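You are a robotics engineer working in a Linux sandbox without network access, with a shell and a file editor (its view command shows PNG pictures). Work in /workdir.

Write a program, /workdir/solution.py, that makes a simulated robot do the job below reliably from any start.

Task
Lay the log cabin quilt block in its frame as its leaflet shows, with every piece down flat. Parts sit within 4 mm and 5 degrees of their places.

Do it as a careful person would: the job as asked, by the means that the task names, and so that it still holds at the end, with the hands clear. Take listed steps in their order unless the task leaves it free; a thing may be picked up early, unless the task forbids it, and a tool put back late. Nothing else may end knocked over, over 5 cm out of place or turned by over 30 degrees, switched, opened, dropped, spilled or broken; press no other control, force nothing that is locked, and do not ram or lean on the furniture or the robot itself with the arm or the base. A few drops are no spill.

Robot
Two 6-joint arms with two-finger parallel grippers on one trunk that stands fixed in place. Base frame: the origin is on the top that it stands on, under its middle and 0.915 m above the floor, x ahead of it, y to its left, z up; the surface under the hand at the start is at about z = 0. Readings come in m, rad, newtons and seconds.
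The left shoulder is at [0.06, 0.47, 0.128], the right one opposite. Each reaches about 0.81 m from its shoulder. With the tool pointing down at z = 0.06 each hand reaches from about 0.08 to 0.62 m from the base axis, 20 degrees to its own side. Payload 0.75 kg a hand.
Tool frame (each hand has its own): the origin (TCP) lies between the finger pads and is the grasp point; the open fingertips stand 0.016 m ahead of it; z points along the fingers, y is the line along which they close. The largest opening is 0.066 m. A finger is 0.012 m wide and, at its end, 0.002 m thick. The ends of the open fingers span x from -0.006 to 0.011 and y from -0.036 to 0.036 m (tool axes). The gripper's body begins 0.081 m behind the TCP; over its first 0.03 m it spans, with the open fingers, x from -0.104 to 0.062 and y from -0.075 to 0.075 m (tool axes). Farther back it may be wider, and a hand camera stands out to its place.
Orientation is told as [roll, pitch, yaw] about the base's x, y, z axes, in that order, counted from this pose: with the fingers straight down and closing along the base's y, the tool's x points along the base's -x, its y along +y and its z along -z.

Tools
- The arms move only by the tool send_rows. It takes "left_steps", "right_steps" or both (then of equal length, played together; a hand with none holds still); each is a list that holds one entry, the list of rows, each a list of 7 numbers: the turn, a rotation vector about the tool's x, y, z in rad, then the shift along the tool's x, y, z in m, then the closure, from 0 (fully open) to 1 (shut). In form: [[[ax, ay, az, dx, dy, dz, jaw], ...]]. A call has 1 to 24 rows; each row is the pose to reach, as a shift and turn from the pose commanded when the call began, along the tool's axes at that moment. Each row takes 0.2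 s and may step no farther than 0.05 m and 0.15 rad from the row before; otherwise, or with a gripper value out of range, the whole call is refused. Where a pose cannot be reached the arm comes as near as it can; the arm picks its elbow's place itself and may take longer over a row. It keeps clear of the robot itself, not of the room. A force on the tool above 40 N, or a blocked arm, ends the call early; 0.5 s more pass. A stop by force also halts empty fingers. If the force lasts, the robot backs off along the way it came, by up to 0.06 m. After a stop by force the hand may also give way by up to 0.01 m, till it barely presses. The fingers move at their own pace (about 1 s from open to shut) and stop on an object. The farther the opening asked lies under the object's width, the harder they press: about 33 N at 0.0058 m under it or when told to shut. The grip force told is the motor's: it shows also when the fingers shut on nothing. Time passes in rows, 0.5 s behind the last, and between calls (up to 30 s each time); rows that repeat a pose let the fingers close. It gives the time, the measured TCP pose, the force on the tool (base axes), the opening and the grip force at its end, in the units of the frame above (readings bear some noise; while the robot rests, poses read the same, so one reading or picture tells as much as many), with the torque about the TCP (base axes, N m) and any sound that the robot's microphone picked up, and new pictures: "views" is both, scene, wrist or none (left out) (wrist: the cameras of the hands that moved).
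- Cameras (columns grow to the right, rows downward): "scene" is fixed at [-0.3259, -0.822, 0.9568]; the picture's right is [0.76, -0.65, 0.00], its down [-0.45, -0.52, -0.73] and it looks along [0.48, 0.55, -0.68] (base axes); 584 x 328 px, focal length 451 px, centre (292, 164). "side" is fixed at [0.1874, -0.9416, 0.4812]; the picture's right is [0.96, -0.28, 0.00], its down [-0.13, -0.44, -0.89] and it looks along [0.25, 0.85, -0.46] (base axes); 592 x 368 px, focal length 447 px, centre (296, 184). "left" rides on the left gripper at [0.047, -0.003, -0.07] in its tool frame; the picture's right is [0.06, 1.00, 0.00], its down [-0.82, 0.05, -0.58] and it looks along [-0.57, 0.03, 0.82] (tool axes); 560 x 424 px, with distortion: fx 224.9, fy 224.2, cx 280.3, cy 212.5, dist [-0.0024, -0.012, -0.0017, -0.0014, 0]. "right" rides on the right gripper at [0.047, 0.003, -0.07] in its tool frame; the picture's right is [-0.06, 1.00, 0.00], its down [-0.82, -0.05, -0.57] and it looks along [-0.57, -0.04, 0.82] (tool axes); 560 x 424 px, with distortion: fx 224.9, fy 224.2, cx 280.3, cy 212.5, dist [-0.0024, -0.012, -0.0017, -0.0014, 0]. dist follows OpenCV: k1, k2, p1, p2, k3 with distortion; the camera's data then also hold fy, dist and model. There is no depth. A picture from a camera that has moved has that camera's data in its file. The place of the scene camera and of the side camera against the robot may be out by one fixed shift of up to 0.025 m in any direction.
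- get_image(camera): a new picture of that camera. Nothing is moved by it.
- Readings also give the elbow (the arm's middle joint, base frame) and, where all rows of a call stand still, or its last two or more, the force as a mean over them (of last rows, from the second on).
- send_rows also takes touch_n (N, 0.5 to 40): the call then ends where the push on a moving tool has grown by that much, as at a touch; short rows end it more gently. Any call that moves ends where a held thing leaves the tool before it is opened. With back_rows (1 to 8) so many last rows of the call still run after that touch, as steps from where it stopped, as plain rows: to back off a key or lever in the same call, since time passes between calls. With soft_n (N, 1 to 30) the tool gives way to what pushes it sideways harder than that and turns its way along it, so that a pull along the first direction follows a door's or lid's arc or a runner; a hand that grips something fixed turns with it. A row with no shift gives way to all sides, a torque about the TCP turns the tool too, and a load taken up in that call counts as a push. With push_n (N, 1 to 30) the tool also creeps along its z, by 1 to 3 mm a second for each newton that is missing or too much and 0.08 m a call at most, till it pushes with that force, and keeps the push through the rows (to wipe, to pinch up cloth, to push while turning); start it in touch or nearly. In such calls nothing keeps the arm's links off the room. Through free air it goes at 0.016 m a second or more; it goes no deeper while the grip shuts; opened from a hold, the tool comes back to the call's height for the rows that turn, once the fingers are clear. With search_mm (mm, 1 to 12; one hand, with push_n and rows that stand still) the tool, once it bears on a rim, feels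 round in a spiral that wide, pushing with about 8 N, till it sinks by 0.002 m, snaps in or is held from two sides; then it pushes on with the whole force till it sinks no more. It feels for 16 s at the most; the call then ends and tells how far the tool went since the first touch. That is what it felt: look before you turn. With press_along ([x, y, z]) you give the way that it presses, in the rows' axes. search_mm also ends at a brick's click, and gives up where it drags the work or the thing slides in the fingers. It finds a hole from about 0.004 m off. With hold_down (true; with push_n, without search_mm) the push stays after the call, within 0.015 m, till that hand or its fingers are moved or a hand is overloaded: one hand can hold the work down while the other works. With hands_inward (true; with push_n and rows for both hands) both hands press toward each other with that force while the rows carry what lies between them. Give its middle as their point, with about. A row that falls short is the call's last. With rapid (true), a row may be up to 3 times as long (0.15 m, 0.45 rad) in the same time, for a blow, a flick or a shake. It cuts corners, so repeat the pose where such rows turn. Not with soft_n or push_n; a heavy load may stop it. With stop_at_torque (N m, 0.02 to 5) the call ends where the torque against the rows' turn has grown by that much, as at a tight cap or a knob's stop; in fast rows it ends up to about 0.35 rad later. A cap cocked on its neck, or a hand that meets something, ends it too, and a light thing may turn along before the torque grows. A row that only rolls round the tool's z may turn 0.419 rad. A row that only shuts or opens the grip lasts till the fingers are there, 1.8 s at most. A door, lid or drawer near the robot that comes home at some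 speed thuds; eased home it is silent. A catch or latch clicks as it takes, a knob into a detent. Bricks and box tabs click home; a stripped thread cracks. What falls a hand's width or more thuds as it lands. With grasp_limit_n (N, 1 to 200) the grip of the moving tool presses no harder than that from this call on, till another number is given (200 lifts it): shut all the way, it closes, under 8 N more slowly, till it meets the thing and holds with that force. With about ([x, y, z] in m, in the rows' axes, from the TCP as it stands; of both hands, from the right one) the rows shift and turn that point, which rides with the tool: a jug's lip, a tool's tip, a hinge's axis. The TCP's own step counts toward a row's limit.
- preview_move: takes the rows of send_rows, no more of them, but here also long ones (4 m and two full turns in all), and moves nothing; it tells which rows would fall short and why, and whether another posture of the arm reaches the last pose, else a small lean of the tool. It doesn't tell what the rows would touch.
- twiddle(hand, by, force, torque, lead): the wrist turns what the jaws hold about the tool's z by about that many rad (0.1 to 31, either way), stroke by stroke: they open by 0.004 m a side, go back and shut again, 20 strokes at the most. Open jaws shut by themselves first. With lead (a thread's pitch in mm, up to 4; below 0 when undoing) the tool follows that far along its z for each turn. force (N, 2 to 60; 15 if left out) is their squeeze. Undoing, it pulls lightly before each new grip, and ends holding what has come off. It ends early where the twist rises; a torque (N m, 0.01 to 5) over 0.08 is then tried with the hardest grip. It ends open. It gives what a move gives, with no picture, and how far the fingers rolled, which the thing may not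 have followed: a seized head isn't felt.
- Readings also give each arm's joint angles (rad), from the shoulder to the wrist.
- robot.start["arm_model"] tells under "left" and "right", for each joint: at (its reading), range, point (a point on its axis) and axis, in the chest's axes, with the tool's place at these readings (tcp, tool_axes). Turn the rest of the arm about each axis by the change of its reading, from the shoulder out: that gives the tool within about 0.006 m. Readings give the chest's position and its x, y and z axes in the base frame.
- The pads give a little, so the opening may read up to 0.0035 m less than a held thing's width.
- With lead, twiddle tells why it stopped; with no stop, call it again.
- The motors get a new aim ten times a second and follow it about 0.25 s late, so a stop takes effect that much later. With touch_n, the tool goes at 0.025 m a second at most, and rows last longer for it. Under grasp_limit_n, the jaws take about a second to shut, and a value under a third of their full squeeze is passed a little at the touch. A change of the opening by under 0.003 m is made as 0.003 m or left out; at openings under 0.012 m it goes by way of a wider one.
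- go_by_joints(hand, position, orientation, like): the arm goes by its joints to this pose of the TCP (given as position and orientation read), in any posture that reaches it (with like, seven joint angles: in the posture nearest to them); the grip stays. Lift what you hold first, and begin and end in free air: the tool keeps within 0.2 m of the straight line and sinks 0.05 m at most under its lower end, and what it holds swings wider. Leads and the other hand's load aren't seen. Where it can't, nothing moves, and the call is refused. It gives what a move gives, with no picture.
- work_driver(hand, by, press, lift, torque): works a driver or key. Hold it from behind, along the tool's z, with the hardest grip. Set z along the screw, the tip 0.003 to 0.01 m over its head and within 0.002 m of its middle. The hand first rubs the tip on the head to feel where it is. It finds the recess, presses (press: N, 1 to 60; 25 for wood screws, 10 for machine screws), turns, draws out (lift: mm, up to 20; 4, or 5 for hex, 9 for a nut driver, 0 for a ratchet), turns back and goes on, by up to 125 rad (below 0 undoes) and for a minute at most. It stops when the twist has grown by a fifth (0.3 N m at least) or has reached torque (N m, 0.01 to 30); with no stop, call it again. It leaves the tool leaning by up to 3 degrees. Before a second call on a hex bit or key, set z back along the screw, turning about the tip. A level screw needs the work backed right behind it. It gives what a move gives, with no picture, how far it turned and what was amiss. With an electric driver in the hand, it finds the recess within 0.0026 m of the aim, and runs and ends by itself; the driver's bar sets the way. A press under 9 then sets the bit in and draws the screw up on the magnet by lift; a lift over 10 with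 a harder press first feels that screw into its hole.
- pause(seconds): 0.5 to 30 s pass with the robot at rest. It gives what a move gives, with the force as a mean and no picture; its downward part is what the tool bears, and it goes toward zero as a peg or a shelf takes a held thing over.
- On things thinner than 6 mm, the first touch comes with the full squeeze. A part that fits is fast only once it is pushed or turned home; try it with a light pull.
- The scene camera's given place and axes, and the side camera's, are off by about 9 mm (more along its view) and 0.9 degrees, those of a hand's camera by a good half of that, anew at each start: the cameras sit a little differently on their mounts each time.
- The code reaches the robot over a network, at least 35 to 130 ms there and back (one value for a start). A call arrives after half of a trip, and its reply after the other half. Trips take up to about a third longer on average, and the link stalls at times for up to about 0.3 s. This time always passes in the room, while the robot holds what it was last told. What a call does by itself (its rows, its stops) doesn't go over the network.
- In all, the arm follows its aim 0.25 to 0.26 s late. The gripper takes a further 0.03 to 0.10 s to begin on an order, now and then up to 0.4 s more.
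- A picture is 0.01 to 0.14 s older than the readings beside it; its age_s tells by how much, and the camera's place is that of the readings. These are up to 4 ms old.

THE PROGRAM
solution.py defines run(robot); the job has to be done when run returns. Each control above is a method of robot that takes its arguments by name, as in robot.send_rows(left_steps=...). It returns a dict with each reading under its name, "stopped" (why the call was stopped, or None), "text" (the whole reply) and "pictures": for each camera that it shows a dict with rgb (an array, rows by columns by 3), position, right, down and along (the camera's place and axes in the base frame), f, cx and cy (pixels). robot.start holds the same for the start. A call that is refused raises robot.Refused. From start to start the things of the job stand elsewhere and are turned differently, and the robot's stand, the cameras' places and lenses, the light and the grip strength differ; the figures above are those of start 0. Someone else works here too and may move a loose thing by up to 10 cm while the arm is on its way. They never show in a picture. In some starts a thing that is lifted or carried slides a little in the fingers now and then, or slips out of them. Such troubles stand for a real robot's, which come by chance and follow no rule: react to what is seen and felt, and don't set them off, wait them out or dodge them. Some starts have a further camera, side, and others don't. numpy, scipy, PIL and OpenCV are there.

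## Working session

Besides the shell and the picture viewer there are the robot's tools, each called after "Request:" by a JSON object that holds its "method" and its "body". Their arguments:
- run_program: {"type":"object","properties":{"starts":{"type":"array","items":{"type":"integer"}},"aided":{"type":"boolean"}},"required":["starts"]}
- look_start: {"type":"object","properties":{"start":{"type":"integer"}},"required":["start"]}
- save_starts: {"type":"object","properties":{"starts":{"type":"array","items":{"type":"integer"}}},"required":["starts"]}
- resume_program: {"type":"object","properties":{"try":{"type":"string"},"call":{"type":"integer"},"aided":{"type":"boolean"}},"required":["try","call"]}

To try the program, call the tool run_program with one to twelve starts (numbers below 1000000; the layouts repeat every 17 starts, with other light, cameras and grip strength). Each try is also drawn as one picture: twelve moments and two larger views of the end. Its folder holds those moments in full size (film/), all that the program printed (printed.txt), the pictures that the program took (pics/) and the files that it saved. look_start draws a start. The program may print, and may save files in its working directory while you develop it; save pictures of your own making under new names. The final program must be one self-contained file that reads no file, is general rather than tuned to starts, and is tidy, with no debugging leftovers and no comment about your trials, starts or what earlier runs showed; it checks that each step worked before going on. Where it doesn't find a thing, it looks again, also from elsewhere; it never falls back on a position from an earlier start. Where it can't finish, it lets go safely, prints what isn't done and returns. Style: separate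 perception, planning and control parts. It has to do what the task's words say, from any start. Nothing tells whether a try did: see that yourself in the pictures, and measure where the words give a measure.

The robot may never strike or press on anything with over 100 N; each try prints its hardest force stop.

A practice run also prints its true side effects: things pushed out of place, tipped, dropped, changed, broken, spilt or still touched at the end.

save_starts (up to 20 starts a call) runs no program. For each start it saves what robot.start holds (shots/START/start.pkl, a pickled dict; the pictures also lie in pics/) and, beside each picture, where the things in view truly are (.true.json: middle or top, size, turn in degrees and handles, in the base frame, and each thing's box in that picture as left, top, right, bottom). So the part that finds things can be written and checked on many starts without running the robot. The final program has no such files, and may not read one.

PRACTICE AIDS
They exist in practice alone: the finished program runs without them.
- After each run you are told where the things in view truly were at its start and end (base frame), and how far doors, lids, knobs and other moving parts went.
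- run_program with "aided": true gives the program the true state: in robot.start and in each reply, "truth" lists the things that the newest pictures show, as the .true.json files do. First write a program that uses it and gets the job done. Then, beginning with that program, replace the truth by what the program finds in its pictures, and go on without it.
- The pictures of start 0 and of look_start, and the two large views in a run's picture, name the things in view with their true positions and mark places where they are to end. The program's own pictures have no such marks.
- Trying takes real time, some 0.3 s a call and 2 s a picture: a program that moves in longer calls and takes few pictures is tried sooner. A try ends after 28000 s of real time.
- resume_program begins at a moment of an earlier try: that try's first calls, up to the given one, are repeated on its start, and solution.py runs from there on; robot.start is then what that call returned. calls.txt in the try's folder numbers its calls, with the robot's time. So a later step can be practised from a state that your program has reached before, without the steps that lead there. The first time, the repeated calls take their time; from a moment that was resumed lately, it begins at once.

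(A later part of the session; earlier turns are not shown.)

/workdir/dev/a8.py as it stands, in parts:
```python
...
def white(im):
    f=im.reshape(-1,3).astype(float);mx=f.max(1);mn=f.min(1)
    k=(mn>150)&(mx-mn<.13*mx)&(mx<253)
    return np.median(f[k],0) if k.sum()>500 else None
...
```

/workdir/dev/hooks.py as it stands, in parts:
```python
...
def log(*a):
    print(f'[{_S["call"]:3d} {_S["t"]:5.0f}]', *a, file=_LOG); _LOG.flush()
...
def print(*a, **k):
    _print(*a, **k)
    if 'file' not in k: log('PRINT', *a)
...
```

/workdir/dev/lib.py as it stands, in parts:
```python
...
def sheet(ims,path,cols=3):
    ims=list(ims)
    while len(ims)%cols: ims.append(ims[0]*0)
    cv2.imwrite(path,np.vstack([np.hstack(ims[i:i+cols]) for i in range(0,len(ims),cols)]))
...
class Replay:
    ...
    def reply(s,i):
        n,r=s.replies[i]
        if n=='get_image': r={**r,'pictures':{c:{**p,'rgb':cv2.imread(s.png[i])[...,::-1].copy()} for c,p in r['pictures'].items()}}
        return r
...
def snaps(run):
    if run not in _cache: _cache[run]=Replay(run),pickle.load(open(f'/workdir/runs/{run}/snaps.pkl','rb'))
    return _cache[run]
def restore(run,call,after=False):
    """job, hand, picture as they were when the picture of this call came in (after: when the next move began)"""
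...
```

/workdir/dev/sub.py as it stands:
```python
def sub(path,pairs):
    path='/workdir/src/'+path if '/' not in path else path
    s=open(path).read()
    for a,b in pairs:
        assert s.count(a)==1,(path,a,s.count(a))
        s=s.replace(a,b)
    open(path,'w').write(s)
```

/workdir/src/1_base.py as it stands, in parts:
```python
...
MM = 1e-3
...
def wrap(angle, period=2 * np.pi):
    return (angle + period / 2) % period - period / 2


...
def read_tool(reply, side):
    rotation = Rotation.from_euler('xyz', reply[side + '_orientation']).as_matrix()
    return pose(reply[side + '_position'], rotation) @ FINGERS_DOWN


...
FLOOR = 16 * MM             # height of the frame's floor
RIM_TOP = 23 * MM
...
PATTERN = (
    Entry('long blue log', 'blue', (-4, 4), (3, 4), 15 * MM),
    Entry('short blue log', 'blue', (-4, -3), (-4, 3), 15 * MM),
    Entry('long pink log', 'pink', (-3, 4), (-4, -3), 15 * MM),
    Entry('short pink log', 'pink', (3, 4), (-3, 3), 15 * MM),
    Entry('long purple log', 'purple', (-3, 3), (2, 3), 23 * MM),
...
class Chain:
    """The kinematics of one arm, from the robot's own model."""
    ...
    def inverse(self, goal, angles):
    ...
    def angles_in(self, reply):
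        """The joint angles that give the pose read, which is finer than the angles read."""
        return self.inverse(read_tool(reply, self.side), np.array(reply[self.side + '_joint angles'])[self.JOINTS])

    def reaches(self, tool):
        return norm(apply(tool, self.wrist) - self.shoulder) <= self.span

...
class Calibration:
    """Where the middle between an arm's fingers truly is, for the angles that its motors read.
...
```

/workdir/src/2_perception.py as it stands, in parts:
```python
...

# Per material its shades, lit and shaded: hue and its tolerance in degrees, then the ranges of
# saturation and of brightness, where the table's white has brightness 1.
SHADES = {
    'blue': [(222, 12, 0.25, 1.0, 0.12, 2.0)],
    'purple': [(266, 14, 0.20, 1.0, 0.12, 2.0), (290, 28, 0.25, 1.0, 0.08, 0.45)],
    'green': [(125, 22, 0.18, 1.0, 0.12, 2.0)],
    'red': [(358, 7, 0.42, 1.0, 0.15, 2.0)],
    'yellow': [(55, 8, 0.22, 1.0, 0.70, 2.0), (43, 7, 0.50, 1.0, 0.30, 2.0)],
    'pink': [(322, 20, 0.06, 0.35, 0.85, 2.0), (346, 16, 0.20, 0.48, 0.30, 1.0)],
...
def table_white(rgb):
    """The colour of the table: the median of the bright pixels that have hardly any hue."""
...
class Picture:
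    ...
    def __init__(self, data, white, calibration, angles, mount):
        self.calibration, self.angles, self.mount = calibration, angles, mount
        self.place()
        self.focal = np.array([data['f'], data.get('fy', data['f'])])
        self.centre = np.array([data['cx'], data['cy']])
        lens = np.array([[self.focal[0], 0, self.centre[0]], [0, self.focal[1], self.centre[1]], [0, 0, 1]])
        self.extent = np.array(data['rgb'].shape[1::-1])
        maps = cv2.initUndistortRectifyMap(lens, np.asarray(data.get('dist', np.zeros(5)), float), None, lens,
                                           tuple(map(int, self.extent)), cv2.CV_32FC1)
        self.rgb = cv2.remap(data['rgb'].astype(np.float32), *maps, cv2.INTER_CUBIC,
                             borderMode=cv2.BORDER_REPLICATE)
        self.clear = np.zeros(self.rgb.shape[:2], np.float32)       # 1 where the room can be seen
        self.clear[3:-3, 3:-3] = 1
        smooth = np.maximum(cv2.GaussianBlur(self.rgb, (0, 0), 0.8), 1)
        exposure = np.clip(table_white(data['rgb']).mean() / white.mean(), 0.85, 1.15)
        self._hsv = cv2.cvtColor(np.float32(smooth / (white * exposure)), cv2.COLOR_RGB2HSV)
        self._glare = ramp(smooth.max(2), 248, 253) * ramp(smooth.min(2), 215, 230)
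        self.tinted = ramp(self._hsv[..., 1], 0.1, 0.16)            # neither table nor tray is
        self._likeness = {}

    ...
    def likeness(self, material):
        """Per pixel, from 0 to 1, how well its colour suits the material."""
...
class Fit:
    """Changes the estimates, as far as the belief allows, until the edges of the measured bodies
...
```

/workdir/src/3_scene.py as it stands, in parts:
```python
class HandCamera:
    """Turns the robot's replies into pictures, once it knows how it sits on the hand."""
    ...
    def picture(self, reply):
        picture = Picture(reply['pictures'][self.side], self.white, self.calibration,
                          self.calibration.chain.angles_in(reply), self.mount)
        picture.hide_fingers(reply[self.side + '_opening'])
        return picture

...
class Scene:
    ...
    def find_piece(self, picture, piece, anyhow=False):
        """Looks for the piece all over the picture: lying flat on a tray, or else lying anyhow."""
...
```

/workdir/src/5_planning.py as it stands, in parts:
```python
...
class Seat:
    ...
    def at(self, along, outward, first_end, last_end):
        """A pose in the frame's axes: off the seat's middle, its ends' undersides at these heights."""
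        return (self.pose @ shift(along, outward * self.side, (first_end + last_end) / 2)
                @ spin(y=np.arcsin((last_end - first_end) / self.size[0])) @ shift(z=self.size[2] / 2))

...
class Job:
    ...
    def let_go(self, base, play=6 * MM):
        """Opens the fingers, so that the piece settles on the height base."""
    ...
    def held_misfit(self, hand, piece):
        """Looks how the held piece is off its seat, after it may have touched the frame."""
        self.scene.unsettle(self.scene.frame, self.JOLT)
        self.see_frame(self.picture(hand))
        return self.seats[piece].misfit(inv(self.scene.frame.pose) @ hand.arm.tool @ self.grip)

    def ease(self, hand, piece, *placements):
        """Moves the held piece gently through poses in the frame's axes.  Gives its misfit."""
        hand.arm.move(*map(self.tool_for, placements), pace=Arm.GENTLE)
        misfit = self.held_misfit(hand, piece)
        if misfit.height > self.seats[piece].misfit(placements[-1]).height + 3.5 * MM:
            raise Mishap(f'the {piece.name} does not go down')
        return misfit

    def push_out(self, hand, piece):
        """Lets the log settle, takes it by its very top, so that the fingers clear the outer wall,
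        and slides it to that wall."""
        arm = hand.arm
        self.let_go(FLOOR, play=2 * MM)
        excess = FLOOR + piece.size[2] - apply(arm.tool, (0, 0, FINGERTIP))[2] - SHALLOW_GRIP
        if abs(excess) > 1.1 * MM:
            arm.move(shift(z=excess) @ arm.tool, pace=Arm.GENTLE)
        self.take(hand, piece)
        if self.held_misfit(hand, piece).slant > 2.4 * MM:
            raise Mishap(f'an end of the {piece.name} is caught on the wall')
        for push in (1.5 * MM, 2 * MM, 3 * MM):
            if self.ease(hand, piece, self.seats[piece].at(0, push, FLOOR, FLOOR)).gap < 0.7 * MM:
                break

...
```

View /workdir/v/o.jpg

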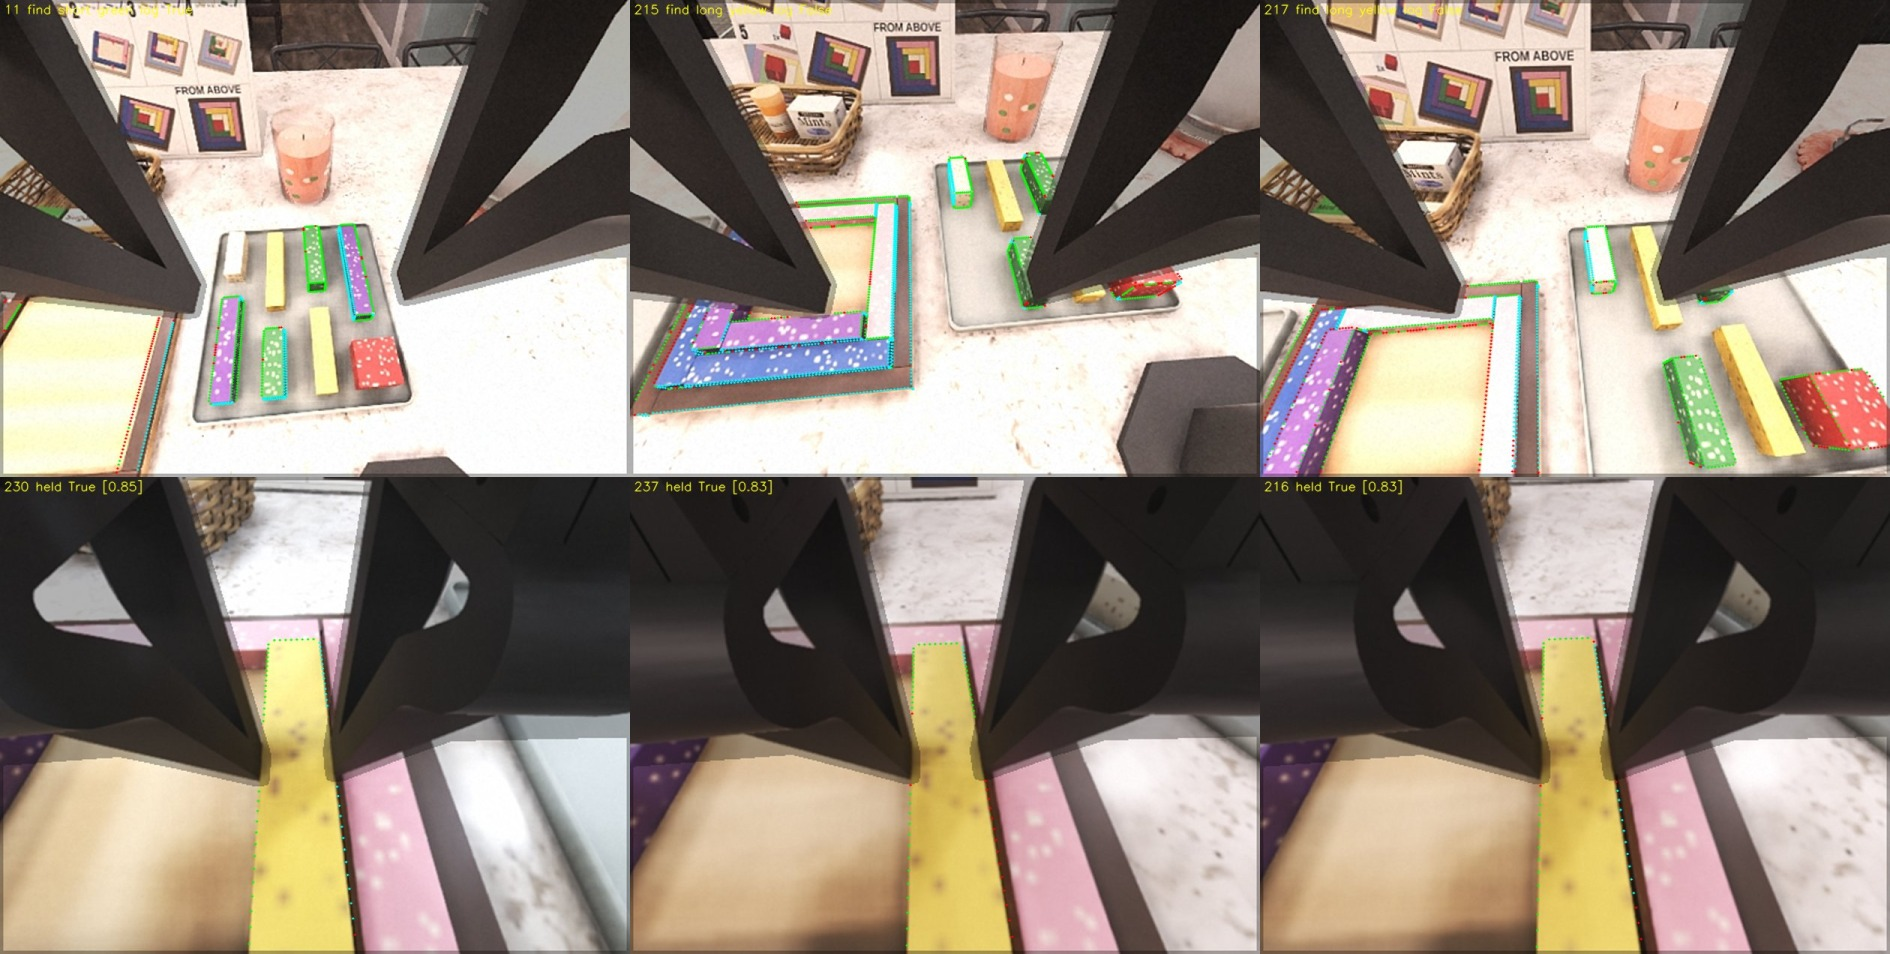

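```bash
cd /workdir && export OMP_NUM_THREADS=1; cat > dev/g4.py <<'EOF'
import re,sys,glob,numpy as np,collections
D=collections.defaultdict(list)
for f in sorted(glob.glob(f'/workdir/runs/{sys.argv[1]}*/log.txt')):
    name=None
    for l in open(f):
        t=l[11:].strip()
        if t.startswith('PUSH_OUT'): name=' '.join(t.split()[2:4])
        if t.startswith('MISFIT') and name:
            a=[float(x) for x in re.findall(r'-?\d+\.\d*',t)]; D[name].append(round(a[3]-a[4],1)); name=None
for k,v in D.items(): print(k.ljust(13),*v)
EOF
python3 dev/g4.py 017; cat dev/snap.py; ls shots | wc -l; ls shots | tr '\n' ' '; ls shots/$(ls shots | head -1)/*
```

```text
long blue     1.8 1.4 0.1 0.4 -0.3 -0.5 0.2 -0.1 -0.3 0.2 0.9
short blue    -0.2 -0.3 0.5 -0.2 0.0 0.2 -0.4 -0.4 0.5 -0.9 0.5
long pink     0.0 -0.6 0.1 -0.4 -1.0 -0.1 0.0 -0.1 -0.6 0.3 0.2
short pink    -0.4 0.0 -0.3 0.5 -0.4 -0.7 -0.5 -0.7 -0.5 -0.7 -0.4
long purple   0.1 0.3 -0.1 0.2 0.0 0.2 -1.3 0.1 -0.2 0.3 0.2
short purple  -0.2 -0.2 -0.1 -0.4 -0.6 0.6 0.4 0.0 0.1 -0.2 -0.4
long yellow   0.6 0.1 1.3 -0.6 -0.1 2.8 2.9 2.2 -0.1 2.9 3.2 3.2 2.9 2.0 0.3 0.1
short yellow  0.0 0.7 0.3 0.8 0.5 0.4 0.4 0.0 0.5 0.2
long green    0.2 0.4 -0.3 0.6 0.6 -0.4 -0.1 0.1 0.3 0.0
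short green   0.5 -0.7 0.0 -0.7 0.0 0.4 0.2 0.5 -0.4 0.1
long cream    -0.5 0.1 0.2 -0.3 0.2 0.2 -0.2 0.2 -0.3 -0.4
short cream   1.2 0.3 1.0 0.8 0.5 0.5 -0.2 1.4 1.0 0.6
# replays runs with their own solution.py and saves the state at each picture
exec(open('/workdir/dev/lib.py').read())
import tempfile,io,contextlib
for run in sys.argv[1:]:
    rb=Replay(run); os.chdir(tempfile.mkdtemp()); G={}
    exec(compile(open(f'/workdir/runs/{run}/solution.py').read(),'solution.py','exec'),G); G['_save']=lambda *a,**k:None
    out={}; S={}
    def state(job,hand):
        sc=job.scene; idx=lambda r:-1 if r is rb.start else next(i for i,(n,x) in enumerate(rb.replies) if x is r)
        return dict(hands=[(h.arm.calibration.estimate.copy(),h.camera.mount,h.camera.white,idx(h.arm.reply)) for h in job.hands],
            bodies=[(b.pose,b.on_frame,getattr(b,'laid',0)) for b in [sc.frame]+sc.pieces],cov=sc.belief.covariance.copy(),hand=job.hands.index(hand),
            held=sc.held and sc.pieces.index(sc.held),holder=job.holder and job.hands.index(job.holder),grip=job.grip)
    def wrap_(cls,name,f):
        old=getattr(cls,name); setattr(cls,name,lambda *a,**k:f(old,*a,**k))
    def flush():
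        if S.get('open'): out[S['open'],True]=state(S['job'],S['hand']); S['open']=None
    def picture(old,job,hand,*a,**k): flush(); S.update(job=job,hand=hand); return old(job,hand,*a,**k)
    def enter(old,sc,pic): old(sc,pic); out[rb.n,False]=state(S['job'],S['hand']); S['open']=rb.n
    def call(old,*a,**k): flush(); return old(*a,**k)
    wrap_(G['Job'],'picture',picture); wrap_(G['Scene'],'enter',enter); wrap_(G['Arm'],'_call',call)
    try:
        with contextlib.redirect_stdout(io.StringIO()): G['_run'](rb)
    except KeyboardInterrupt as e: print(e)
    print(run,rb.n,len(rb.replies),len(out)); pickle.dump(out,open(f'/workdir/runs/{run}/snaps.pkl','wb'))
17
0 1 10 11 12 13 14 15 16 2 3 4 5 6 7 8 9 shots/0/start.pkl

shots/0/pics:
000_left.json
000_left.png
000_left.true.json
000_right.json
000_right.png
000_right.true.json
000_scene.json
000_scene.png
000_scene.true.json
000_side.json
000_side.png
000_side.true.json
```

```bash
cd /workdir && export OMP_NUM_THREADS=1; (python3 dev/snap.py $(cd runs; ls -d 017_* | head -6) > /tmp/s1 2>&1 &  python3 dev/snap.py $(cd runs; ls -d 017_* | tail -6) > /tmp/s2 2>&1; wait); cat /tmp/s1 /tmp/s2
```

```text
017_start14 384 384 256
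017_start15 383 383 256
017_start18 376 376 252
017_start21 375 375 248
017_start22 237 237 160
017_start23 380 380 250
017_start25 0 0 0
017_start26 408 408 270
017_start27 378 378 248
017_start28 422 422 290
017_start29 386 386 254
017_start30 406 406 266
```

Request:
{"method": "save_starts", "body": {"starts": [100,101,102,103,104,105,106,107,108,109,110,111,112,113,114,115,116,117,118,119]}}

```text
shots/100: start.pkl, pics/000_scene.true.json, pics/000_right.true.json, pics/000_left.true.json, pics/000_side.true.json
shots/101: start.pkl, pics/000_scene.true.json, pics/000_right.true.json, pics/000_left.true.json, pics/000_side.true.json
shots/102: start.pkl, pics/000_scene.true.json, pics/000_right.true.json, pics/000_left.true.json, pics/000_side.true.json
shots/103: start.pkl, pics/000_scene.true.json, pics/000_right.true.json, pics/000_left.true.json, pics/000_side.true.json
shots/104: start.pkl, pics/000_scene.true.json, pics/000_right.true.json, pics/000_left.true.json, pics/000_side.true.json
shots/105: start.pkl, pics/000_scene.true.json, pics/000_right.true.json, pics/000_left.true.json, pics/000_side.true.json
shots/106: start.pkl, pics/000_scene.true.json, pics/000_right.true.json, pics/000_left.true.json, pics/000_side.true.json
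shots/107: start.pkl, pics/000_scene.true.json, pics/000_right.true.json, pics/000_left.true.json, pics/000_side.true.json
shots/108: start.pkl, pics/000_scene.true.json, pics/000_right.true.json, pics/000_left.true.json, pics/000_side.true.json
shots/109: start.pkl, pics/000_scene.true.json, pics/000_right.true.json, pics/000_left.true.json, pics/000_side.true.json
shots/110: start.pkl, pics/000_scene.true.json, pics/000_right.true.json, pics/000_left.true.json, pics/000_side.true.json
shots/111: start.pkl, pics/000_scene.true.json, pics/000_right.true.json, pics/000_left.true.json, pics/000_side.true.json
shots/112: start.pkl, pics/000_scene.true.json, pics/000_right.true.json, pics/000_left.true.json, pics/000_side.true.json
shots/113: start.pkl, pics/000_scene.true.json, pics/000_right.true.json, pics/000_left.true.json, pics/000_side.true.json
shots/114: start.pkl, pics/000_scene.true.json, pics/000_right.true.json, pics/000_left.true.json, pics/000_side.true.json
shots/115: start.pkl, pics/000_scene.true.json, pics/000_right.true.json, pics/000_left.true.json, pics/000_side.true.json
shots/116: start.pkl, pics/000_scene.true.json, pics/000_right.true.json, pics/000_left.true.json, pics/000_side.true.json
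shots/117: start.pkl, pics/000_scene.true.json, pics/000_right.true.json, pics/000_left.true.json, pics/000_side.true.json
shots/118: start.pkl, pics/000_scene.true.json, pics/000_right.true.json, pics/000_left.true.json, pics/000_side.true.json
shots/119: start.pkl, pics/000_scene.true.json, pics/000_right.true.json, pics/000_left.true.json, pics/000_side.true.json
```

Request:
{"method": "save_starts", "body": {"starts": [120,121,122,123,124,125,126,127,128,129,130,131,132,133,134,135,136,137,138,139]}}

```text
shots/120: start.pkl, pics/000_scene.true.json, pics/000_right.true.json, pics/000_left.true.json, pics/000_side.true.json
shots/121: start.pkl, pics/000_scene.true.json, pics/000_right.true.json, pics/000_left.true.json, pics/000_side.true.json
shots/122: start.pkl, pics/000_scene.true.json, pics/000_right.true.json, pics/000_left.true.json, pics/000_side.true.json
shots/123: start.pkl, pics/000_scene.true.json, pics/000_right.true.json, pics/000_left.true.json, pics/000_side.true.json
shots/124: start.pkl, pics/000_scene.true.json, pics/000_right.true.json, pics/000_left.true.json, pics/000_side.true.json
shots/125: start.pkl, pics/000_scene.true.json, pics/000_right.true.json, pics/000_left.true.json, pics/000_side.true.json
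shots/126: start.pkl, pics/000_scene.true.json, pics/000_right.true.json, pics/000_left.true.json, pics/000_side.true.json
shots/127: start.pkl, pics/000_scene.true.json, pics/000_right.true.json, pics/000_left.true.json, pics/000_side.true.json
shots/128: start.pkl, pics/000_scene.true.json, pics/000_right.true.json, pics/000_left.true.json, pics/000_side.true.json
shots/129: start.pkl, pics/000_scene.true.json, pics/000_right.true.json, pics/000_left.true.json, pics/000_side.true.json
shots/130: start.pkl, pics/000_scene.true.json, pics/000_right.true.json, pics/000_left.true.json, pics/000_side.true.json
shots/131: start.pkl, pics/000_scene.true.json, pics/000_right.true.json, pics/000_left.true.json, pics/000_side.true.json
shots/132: start.pkl, pics/000_scene.true.json, pics/000_right.true.json, pics/000_left.true.json, pics/000_side.true.json
shots/133: start.pkl, pics/000_scene.true.json, pics/000_right.true.json, pics/000_left.true.json, pics/000_side.true.json
shots/134: start.pkl, pics/000_scene.true.json, pics/000_right.true.json, pics/000_left.true.json, pics/000_side.true.json
shots/135: start.pkl, pics/000_scene.true.json, pics/000_right.true.json, pics/000_left.true.json, pics/000_side.true.json
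shots/136: start.pkl, pics/000_scene.true.json, pics/000_right.true.json, pics/000_left.true.json, pics/000_side.true.json
shots/137: start.pkl, pics/000_scene.true.json, pics/000_right.true.json, pics/000_left.true.json, pics/000_side.true.json
shots/138: start.pkl, pics/000_scene.true.json, pics/000_right.true.json, pics/000_left.true.json, pics/000_side.true.json
shots/139: start.pkl, pics/000_scene.true.json, pics/000_right.true.json, pics/000_left.true.json, pics/000_side.true.json
```

Request:
{"method": "save_starts", "body": {"starts": [140,141,142,143,144,145,146,147,148,149,150,151,152,153,154,155,156,157,22,25]}}

```text
shots/140: start.pkl, pics/000_scene.true.json, pics/000_right.true.json, pics/000_left.true.json, pics/000_side.true.json
shots/141: start.pkl, pics/000_scene.true.json, pics/000_right.true.json, pics/000_left.true.json, pics/000_side.true.json
shots/142: start.pkl, pics/000_scene.true.json, pics/000_right.true.json, pics/000_left.true.json, pics/000_side.true.json
shots/143: start.pkl, pics/000_scene.true.json, pics/000_right.true.json, pics/000_left.true.json, pics/000_side.true.json
shots/144: start.pkl, pics/000_scene.true.json, pics/000_right.true.json, pics/000_left.true.json, pics/000_side.true.json
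shots/145: start.pkl, pics/000_scene.true.json, pics/000_right.true.json, pics/000_left.true.json, pics/000_side.true.json
shots/146: start.pkl, pics/000_scene.true.json, pics/000_right.true.json, pics/000_left.true.json, pics/000_side.true.json
shots/147: start.pkl, pics/000_scene.true.json, pics/000_right.true.json, pics/000_left.true.json, pics/000_side.true.json
shots/148: start.pkl, pics/000_scene.true.json, pics/000_right.true.json, pics/000_left.true.json, pics/000_side.true.json
shots/149: start.pkl, pics/000_scene.true.json, pics/000_right.true.json, pics/000_left.true.json, pics/000_side.true.json
shots/150: start.pkl, pics/000_scene.true.json, pics/000_right.true.json, pics/000_left.true.json, pics/000_side.true.json
shots/151: start.pkl, pics/000_scene.true.json, pics/000_right.true.json, pics/000_left.true.json, pics/000_side.true.json
shots/152: start.pkl, pics/000_scene.true.json, pics/000_right.true.json, pics/000_left.true.json, pics/000_side.true.json
shots/153: start.pkl, pics/000_scene.true.json, pics/000_right.true.json, pics/000_left.true.json, pics/000_side.true.json
shots/154: start.pkl, pics/000_scene.true.json, pics/000_right.true.json, pics/000_left.true.json, pics/000_side.true.json
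shots/155: start.pkl, pics/000_scene.true.json, pics/000_right.true.json, pics/000_left.true.json, pics/000_side.true.json
shots/156: start.pkl, pics/000_scene.true.json, pics/000_right.true.json, pics/000_left.true.json, pics/000_side.true.json
shots/157: start.pkl, pics/000_scene.true.json, pics/000_right.true.json, pics/000_left.true.json, pics/000_side.true.json
shots/22: start.pkl, pics/000_scene.true.json, pics/000_right.true.json, pics/000_left.true.json, pics/000_side.true.json
shots/25: start.pkl, pics/000_scene.true.json, pics/000_right.true.json, pics/000_left.true.json, pics/000_side.true.json
```

```bash
cd /workdir && export OMP_NUM_THREADS=1; cat > dev/h1.py <<'EOF'
exec(open('/workdir/dev/lib.py').read())
ims=[]
for n in [22]+list(range(100,147)):
    s=pickle.load(open(f'/workdir/shots/{n}/start.pkl','rb'));rgb=s['pictures']['right']['rgb']
    im=cv2.resize(rgb[::-1,::-1,::-1][60:,80:480],(240,218),interpolation=cv2.INTER_AREA);w=table_white(rgb)
    cv2.putText(im,f'{n} {w.astype(int)}',(2,12),0,.42,(0,0,255),1,cv2.LINE_AA);ims.append(im)
sheet(ims,'/workdir/v/o.jpg',8)
EOF
python3 dev/h1.py; head -c 700 shots/100/pics/000_right.true.json
```

```text
{"time_s": 0.0, "things": [{"name": "quilt block frame", "centre": [0.244, -0.08, 0.012], "size": [0.236, 0.236, 0.023], "yaw": -86.0, "tilt": 0, "foot_top_z": [0.0, 0.023], "box": [302, -55, 545, 134]}, {"name": "long blue log", "centre": [0.241, 0.316, 0.013], "size": [0.2, 0.024, 0.015], "yaw": 2.0, "tilt": 0, "foot_top_z": [0.005, 0.02]}, {"name": "short blue log", "centre": [0.235, 0.135, 0.013], "size": [0.174, 0.024, 0.015], "yaw": 2.0, "tilt": 0, "foot_top_z": [0.005, 0.02], "box": [537, -26, 599, 76]}, {"name": "long pink log", "centre": [0.255, 0.196, 0.013], "size": [0.174, 0.024, 0.015], "yaw":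 2.0, "tilt": 0, "foot_top_z": [0.005, 0.02], "box": [579, 40, 601, 86]}, {"name": "sho
```

View /workdir/v/o.jpg

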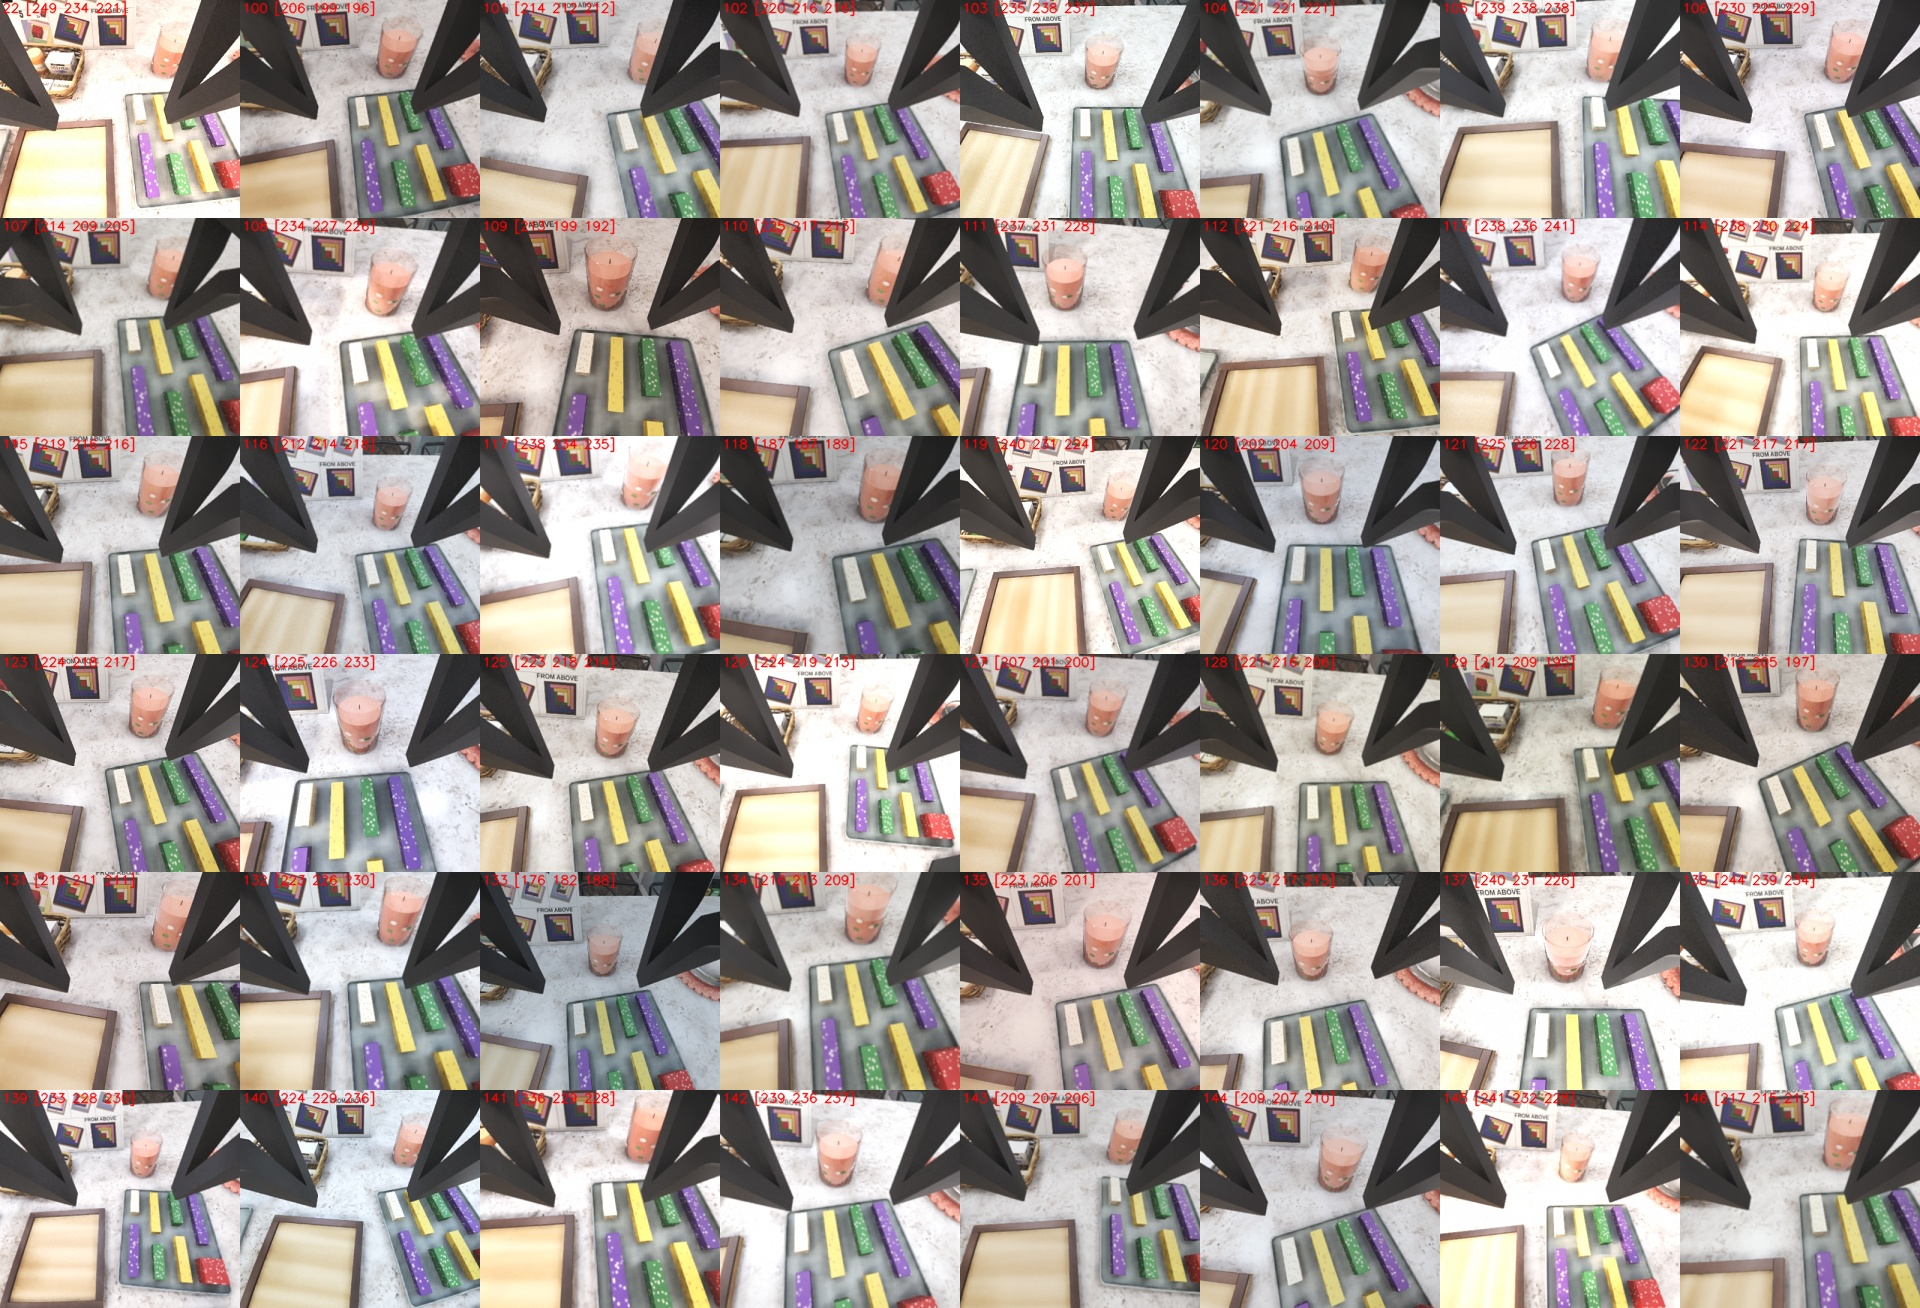

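```bash
cd /workdir && export OMP_NUM_THREADS=1; cat > /tmp/ed.py <<'EOF'
exec(open('/workdir/dev/sub.py').read())
sub('1_base.py',[
('''        """The joint angles that give the pose read, which is finer than the angles read."""
        return self.inverse(read_tool(reply, self.side), np.array(reply[self.side + '_joint angles'])[self.JOINTS])
''','''        """The joint angles that give the pose read, which is finer than the angles read."""
        angles = np.array(reply[self.side + '_joint angles'])[self.JOINTS]
        nearly_straight = angles[2] < self.STRAIGHTEST_ELBOW - 0.1      # then the pose hardly tells them
        return angles if nearly_straight else self.inverse(read_tool(reply, self.side), angles)
''')])
EOF
python3 /tmp/ed.py; cat > dev/h2.py <<'EOF'
exec(open('/workdir/dev/lib.py').read())
import collections
np.set_printoptions(precision=2)
D=collections.defaultdict(list);elb=[]
for d in sorted(glob.glob('/workdir/shots/*')):
    s=pickle.load(open(d+'/start.pkl','rb'));n=d.split('/')[-1]
    for side in('left','right'):
        elb.append((s[side+'_joint angles'][3],n,side))
        cam=HandCamera(s,Calibration(Chain(s,side)));pic=cam.picture(s)
        for t in json.load(open(f'{d}/pics/000_{side}.true.json'))['things']:
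            col=next((e.colour for e in PATTERN if e.name==t['name']),None)
            if col and 'box' in t:
                b=np.array(t['box'],float);c=(b[:2]+b[2:])/2
                if b.min()<0 or b[2]>560 or b[3]>424: continue
                x,y=np.int32(c.round())
                if pic.clear[y-14:y+15,x-14:x+15].min()<1: continue
                sl=np.s_[y-3:y+4,x-1:x+2]
                h=pic._hsv[sl].reshape(-1,3).copy();h[:,0]=wrap(h[:,0]-SHADES[col][-(col=='cream')][0],360)+SHADES[col][-(col=='cream')][0]
                D[col].append((np.median(pic.likeness(col)[sl]),*np.median(h,0),n+side[0],np.median(pic.rgb[sl],axis=(0,1)).astype(int),cam.white.astype(int)))
print(sorted(elb)[:8])
for c,v in D.items():
    a=np.array([x[:4] for x in v]);print(c,len(v),'hue',np.percentile(a[:,1],[0,5,50,95,100]).round(),'sat',np.percentile(a[:,2],[0,5,50,95,100]),'val',np.percentile(a[:,3],[0,5,50,95,100]),'poor',(a[:,0]<.7).sum())
    for x in sorted(v,key=lambda x:x[0])[:6]:
        if x[0]<.7: print('    ',np.array(x[:4]),*x[4:])
EOF
python3 dev/h2.py
```

```text
[(0.204, '25', 'left'), (0.257, '9', 'left'), (0.279, '120', 'left'), (0.298, '132', 'left'), (0.3, '145', 'left'), (0.311, '131', 'left'), (0.374, '100', 'left'), (0.384, '2', 'left')]
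pink 43 hue [259. 321. 332. 336. 347.] sat [0.08 0.09 0.13 0.16 0.19] val [0.97 0.98 1.05 1.17 1.21] poor 2
     [  0.   259.12   0.17   1.21] 114l [209 207 236] [196 208 196]
     [  0.34 347.22   0.13   1.18] 118l [228 192 199] [193 189 189]
purple 82 hue [259. 261. 266. 270. 274.] sat [0.26 0.28 0.39 0.44 0.47] val [0.7  0.79 0.86 0.99 1.09] poor 0
yellow 83 hue [51. 52. 53. 67. 80.] sat [0.18 0.29 0.4  0.47 0.51] val [1.04 1.05 1.08 1.11 1.16] poor 8
     [ 0.   67.63  0.28  1.1 ] 119r [255 255 179] [240 231 224]
     [ 0.   67.18  0.31  1.1 ] 119r [255 254 171] [240 231 224]
     [ 0.   72.42  0.18  1.1 ] 145r [254 254 206] [241 232 228]
     [ 0.   67.45  0.29  1.09] 152r [255 254 180] [242 233 231]
     [ 0.   79.82  0.18  1.08] 22r [254 253 197] [249 234 221]
     [ 0.11 66.37  0.31  1.11] 114r [255 254 170] [238 230 224]
green 70 hue [124. 126. 132. 138. 142.] sat [0.28 0.31 0.36 0.38 0.41] val [0.63 0.7  0.76 0.89 0.99] poor 0
red 22 hue [358. 358. 360. 361. 361.] sat [0.39 0.42 0.54 0.59 0.59] val [0.87 0.87 0.93 1.01 1.13] poor 3
     [  0.47 360.01   0.39   0.97] 127r [201 122 120] [207 201 200]
     [  0.6  359.97   0.42   1.01] 22r [253 129 123] [249 234 221]
     [  0.61 360.6    0.42   0.96] 102r [212 125 125] [220 216 216]
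cream 77 hue [ -8.  46.  61. 205. 214.] sat [0.01 0.02 0.04 0.09 0.12] val [0.88 0.96 1.1  1.14 1.2 ] poor 0
blue 2 hue [223. 223. 224. 224. 225.] sat [0.45 0.46 0.51 0.57 0.57] val [0.83 0.84 0.86 0.89 0.89] poor 0
```

```bash
cd /workdir && export OMP_NUM_THREADS=1; cat > /tmp/ed.py <<'EOF'
exec(open('/workdir/dev/sub.py').read())
sub('2_perception.py',[
('''        self._hsv = cv2.cvtColor(np.float32(smooth / (white * exposure)), cv2.COLOR_RGB2HSV)
''','''        balanced = np.minimum(smooth / white, 255 / white.max())    # channels that are full count alike
        self._hsv = cv2.cvtColor(np.float32(balanced / exposure), cv2.COLOR_RGB2HSV)
''')])
EOF
python3 /tmp/ed.py; python3 dev/h2.py | tail -n +2; cat > dev/h3.py <<'EOF'
exec(open('/workdir/dev/lib.py').read())
np.set_printoptions(precision=1)
def v2(rgb,k=.85):
    pixels = rgb.reshape(-1, 3).astype(np.float32)
    most, least = pixels.max(1), pixels.min(1)
    pale = (most - least < 0.14 * most)
    pale &= (least > k * np.percentile(least[pale], 85)) & (most < 253)
    return np.median(pixels[pale], axis=0)
def fing(rgb):
    p=rgb[120:330].reshape(-1,3).astype(float);m=(p.max(1)<90)&(p.max(1)>30)&(np.ptp(p,axis=1)<14);return p[m].mean(0)
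def ch(w): return 100*np.array([np.log(w[0]/w[2]),np.log(w[1]**2/w[0]/w[2])/2])
seen=set()
R=[]
for run in sorted(os.listdir('/workdir/runs'),reverse=True):
    if not os.path.exists(f'/workdir/runs/{run}/snaps.pkl') or run.split('_')[1] in seen or run<'013': continue
    rb=Replay(run)
    if len(rb.png)<10: continue
    seen.add(run.split('_')[1])
    for side in('right','left'):
        ids=[i for i in rb.png if side in rb.replies[i][1]['pictures']][:12]
        ims=[rb.reply(i)['pictures'][side]['rgb'] for i in ids]
        a=np.array([ch(table_white(i)) for i in ims]);b=np.array([ch(v2(i)) for i in ims]);f=np.array([ch(fing(i)) for i in ims])
        R.append((run,side,(ims[1].min(2)>250).mean()*100,a[:2].mean(0),np.median(a,0),b[:2].mean(0),np.median(b,0),f[:2].mean(0),np.median(f,0)))
for r in sorted(R,key=lambda r:-r[2])[:12]: print(r[0],r[1][0],'%.0f'%r[2],*r[3:])
A=np.array([r[3:] for r in R]);print('rms vs median v2',np.sqrt(((A-A[:,3:4])**2).mean(0)).T, 'std',A[:,3].std(0))
EOF
python3 dev/h3.py
```

```text
pink 43 hue [259. 321. 332. 336. 347.] sat [0.08 0.09 0.13 0.16 0.19] val [0.97 0.98 1.05 1.17 1.21] poor 2
     [  0.   259.12   0.17   1.21] 114l [209 207 236] [196 208 196]
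     [  0.34 347.22   0.13   1.18] 118l [228 192 199] [193 189 189]
purple 82 hue [259. 261. 266. 270. 280.] sat [0.26 0.28 0.39 0.44 0.47] val [0.7  0.79 0.86 0.99 1.06] poor 0
yellow 83 hue [51. 52. 54. 60. 62.] sat [0.13 0.28 0.4  0.47 0.51] val [1.02 1.05 1.08 1.11 1.15] poor 2
     [ 0.   60.45  0.15  1.06] 145r [254 254 206] [241 232 228]
     [ 0.   62.3   0.13  1.02] 22r [254 253 197] [249 234 221]
green 70 hue [124. 126. 132. 138. 142.] sat [0.28 0.31 0.36 0.38 0.41] val [0.63 0.7  0.76 0.89 0.99] poor 0
red 22 hue [358. 358. 360. 361. 361.] sat [0.39 0.42 0.54 0.59 0.59] val [0.87 0.87 0.93 1.01 1.13] poor 3
     [  0.47 360.01   0.39   0.97] 127r [201 122 120] [207 201 200]
     [  0.6  359.97   0.42   1.01] 22r [253 129 123] [249 234 221]
     [  0.61 360.6    0.42   0.96] 102r [212 125 125] [220 216 216]
cream 77 hue [-11.  48.  61. 180. 180.] sat [0.   0.   0.03 0.09 0.12] val [0.88 0.96 1.09 1.13 1.15] poor 0
blue 2 hue [223. 223. 224. 224. 225.] sat [0.45 0.46 0.51 0.57 0.57] val [0.83 0.84 0.86 0.89 0.89] poor 0
016_start24 l 16 [-0.7  0.6] [-1.5  1.1] [0.2 0.1] [-0.2  0.9] [ 4.4 -1. ] [ 4.  -1.4]
017_start15 l 13 [ 5.4 -0.9] [ 5.9 -1. ] [ 5.3 -0.9] [ 5.5 -1. ] [ 9.7 -2.2] [ 9.1 -2.5]
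017_start22 r 10 [13.  -1.1] [11.3 -0.9] [11.2  0.3] [10.5  1.5] [20.  -3.4] [19.2 -4. ]
016_start16 l 10 [ 2.8 -1.2] [ 2.6 -1.1] [ 2.8 -1. ] [ 2.5 -1.1] [ 5.3 -2.5] [ 4.3 -2.7]
014_start4 r 9 [-3.7 -0.3] [-3.5 -0.7] [-3.6 -0.9] [-3.6 -0.9] [-0.9 -1.8] [ 0.4 -2.7]
016_start20 l 9 [ 8.  -1.3] [ 8.9 -1.8] [ 8.9 -1.8] [ 9.1 -1.9] [13.6 -3.3] [12.8 -3.9]
017_start14 r 9 [-0.6  0.5] [0.  0.6] [-0.4  0.6] [0.  0.6] [ 3.2 -0.3] [ 2.3 -0.6]
014_start2 l 8 [ 4.1 -1. ] [ 3.6 -1. ] [ 3.6 -0.7] [ 3.5 -0.9] [ 7.6 -1.8] [ 7.6 -2.2]
015_start1 r 6 [0.9 0.2] [1.1 0.4] [0.6 0.3] [0.8 0.2] [ 6.8 -0.3] [ 5.7 -0.7]
015_start6 l 5 [-0.6 -0.5] [ 0.  -0.6] [-1.3 -0.2] [ 0.  -0.4] [ 6.5 -2.3] [ 5.3 -2.6]
017_start18 r 5 [11.2 -0.7] [11. -1.] [11.2 -0.9] [11.1 -1. ] [16.7 -2.5] [15.6 -3.1]
014_start10 r 4 [-0.9  0.9] [-1.1 -0.1] [-1.1  0.5] [-1.1 -0.1] [-0.8 -1.1] [ 1.6 -2.1]
rms vs median v2 [[0.7 0.3 0.7 0.  4.8 4.1]
 [0.5 0.3 0.4 0.  1.5 1.9]] std [3.8 1. ]
```

```bash
cd /workdir && export OMP_NUM_THREADS=1; cat > /tmp/ed.py <<'EOF'
exec(open('/workdir/dev/sub.py').read())
sub('2_perception.py',[
('''(43, 7, 0.50, 1.0, 0.30, 2.0)],''','''(43, 7, 0.50, 1.0, 0.30, 2.0), (60, 8, 0.10, 1.0, 1.0, 2.0)],'''),
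('''# Per material its shades, lit and shaded: hue and its tolerance in degrees, then the ranges of
# saturation and of brightness, where the table's white has brightness 1.''','''# Per material its shades, lit, shaded or overexposed: hue and its tolerance in degrees, then the
# ranges of saturation and of brightness, where the table's white has brightness 1.''')])
sub('5_planning.py',[
('''        if self.held_misfit(hand, piece).slant > 2.4 * MM:
''','''        if self.held_misfit(hand, piece).slant > (2.6 if seat.last_wall == RIM_TOP else 4.5) * MM:
'''),
('''        arm = hand.arm
        self.let_go(FLOOR, play''','''        arm, seat = hand.arm, self.seats[piece]
        self.let_go(FLOOR, play'''),
("self.ease(hand, piece, self.seats[piece].at(0, push","self.ease(hand, piece, seat.at(0, push"),
])
EOF
python3 /tmp/ed.py; cat > dev/h4.py <<'EOF'
exec(open('/workdir/dev/lib.py').read())
import re
seen=set();runs=[]
for run in sorted(os.listdir('/workdir/runs'),reverse=True):
    if not os.path.exists(f'/workdir/runs/{run}/snaps.pkl') or run.split('_')[1] in seen or run<'013' or run=='017_start25': continue
    seen.add(run.split('_')[1]);runs.append(run)
SUP=[]
_o=Fit.support
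def sup(s,*b):
    r=_o(s,*b);SUP.append(r);return r
Fit.support=sup
for run in runs[int(sys.argv[1])::2]:
    L=open(f'/workdir/runs/{run}/log.txt').read();calls=sorted({int(c) for c in re.findall(r'\[ *(\d+) +\d+\]   find_piece',L)})[:2]
    out=[]
    for c,names in zip(calls,((4,5,6,7,8,9,10,12),(0,1,2,3,11))):
        job,h,pic=restore(run,c);sc=job.scene
        for i,p in enumerate(sc.pieces):
            if p.pose is None:
                SUP.clear();f=sc.find_piece(pic,p)
                if f!=(i in names): out.append(f'{c} {"FALSE" if f else "miss"} {p.name}'+''.join(f' (e{r.edges:.2f} c{r.colour:.2f} {np.round(r.ends,2)})' for r in sorted(SUP,key=lambda r:-r.edges-r.colour)[:1]))
    print(run,'; '.join(out))
EOF
(python3 dev/h4.py 0 > /tmp/s1 & python3 dev/h4.py 1 > /tmp/s2; wait); cat /tmp/s1 /tmp/s2 | sort
```

```text
014_start0 
014_start10 11 miss long cream log (e0.39 c0.91 [0.24 0.53])
014_start2 
014_start4 
015_start1 11 miss long purple log (e0.89 c0.99 [0.25 1.  ]); 11 miss long cream log (e0.84 c0.86 [0.2 1. ])
015_start3 11 miss long purple log (e0.87 c0.98 [1.]); 19 miss long blue log (e0.96 c1.00 [1.])
015_start6 
015_start7 
015_start8 11 miss long purple log (e0.95 c0.99 [0.25 1.  ])
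015_start9 11 miss long purple log (e0.94 c0.99 [1.]); 19 miss short blue log (e1.00 c1.00 [])
016_start11 11 miss long green log (e0.88 c1.00 [0.25 1.  ])
016_start12 19 miss short blue log (e1.00 c1.00 [])
016_start13 
016_start16 19 miss long blue log (e0.93 c1.00 [1.])
016_start17 11 miss long purple log (e0.91 c0.99 [0.25 1.  ]); 11 miss red hearth square (e0.79 c0.96 [0.24 0.95])
016_start19 
016_start20 11 miss long cream log (e0.97 c0.99 [0.25 1.  ]); 11 miss red hearth square (e0.79 c0.86 [0.79 0.6 ])
016_start24 11 miss long cream log (e0.98 c0.89 [0.21 1.  ])
017_start14 11 miss long cream log (e0.95 c0.92 [0.22 1.  ])
017_start15 11 miss long cream log (e0.38 c0.98 [0.66 0.25])
017_start18 
017_start21 
017_start22 11 miss long cream log (e0.97 c0.87 [0.2 1. ]); 11 miss red hearth square; 19 miss short blue log (e0.96 c1.00 [0.88])
017_start23 
017_start26 11 miss long purple log (e0.85 c0.83 [0. 1.]); 19 miss short blue log (e0.95 c1.00 [0.75])
017_start27 
017_start28 11 miss long green log (e0.90 c0.99 [0.25 1.  ])
017_start29 11 miss long purple log (e0.92 c0.99 [1.]); 19 miss short blue log (e0.94 c1.00 [1.])
017_start30 
```

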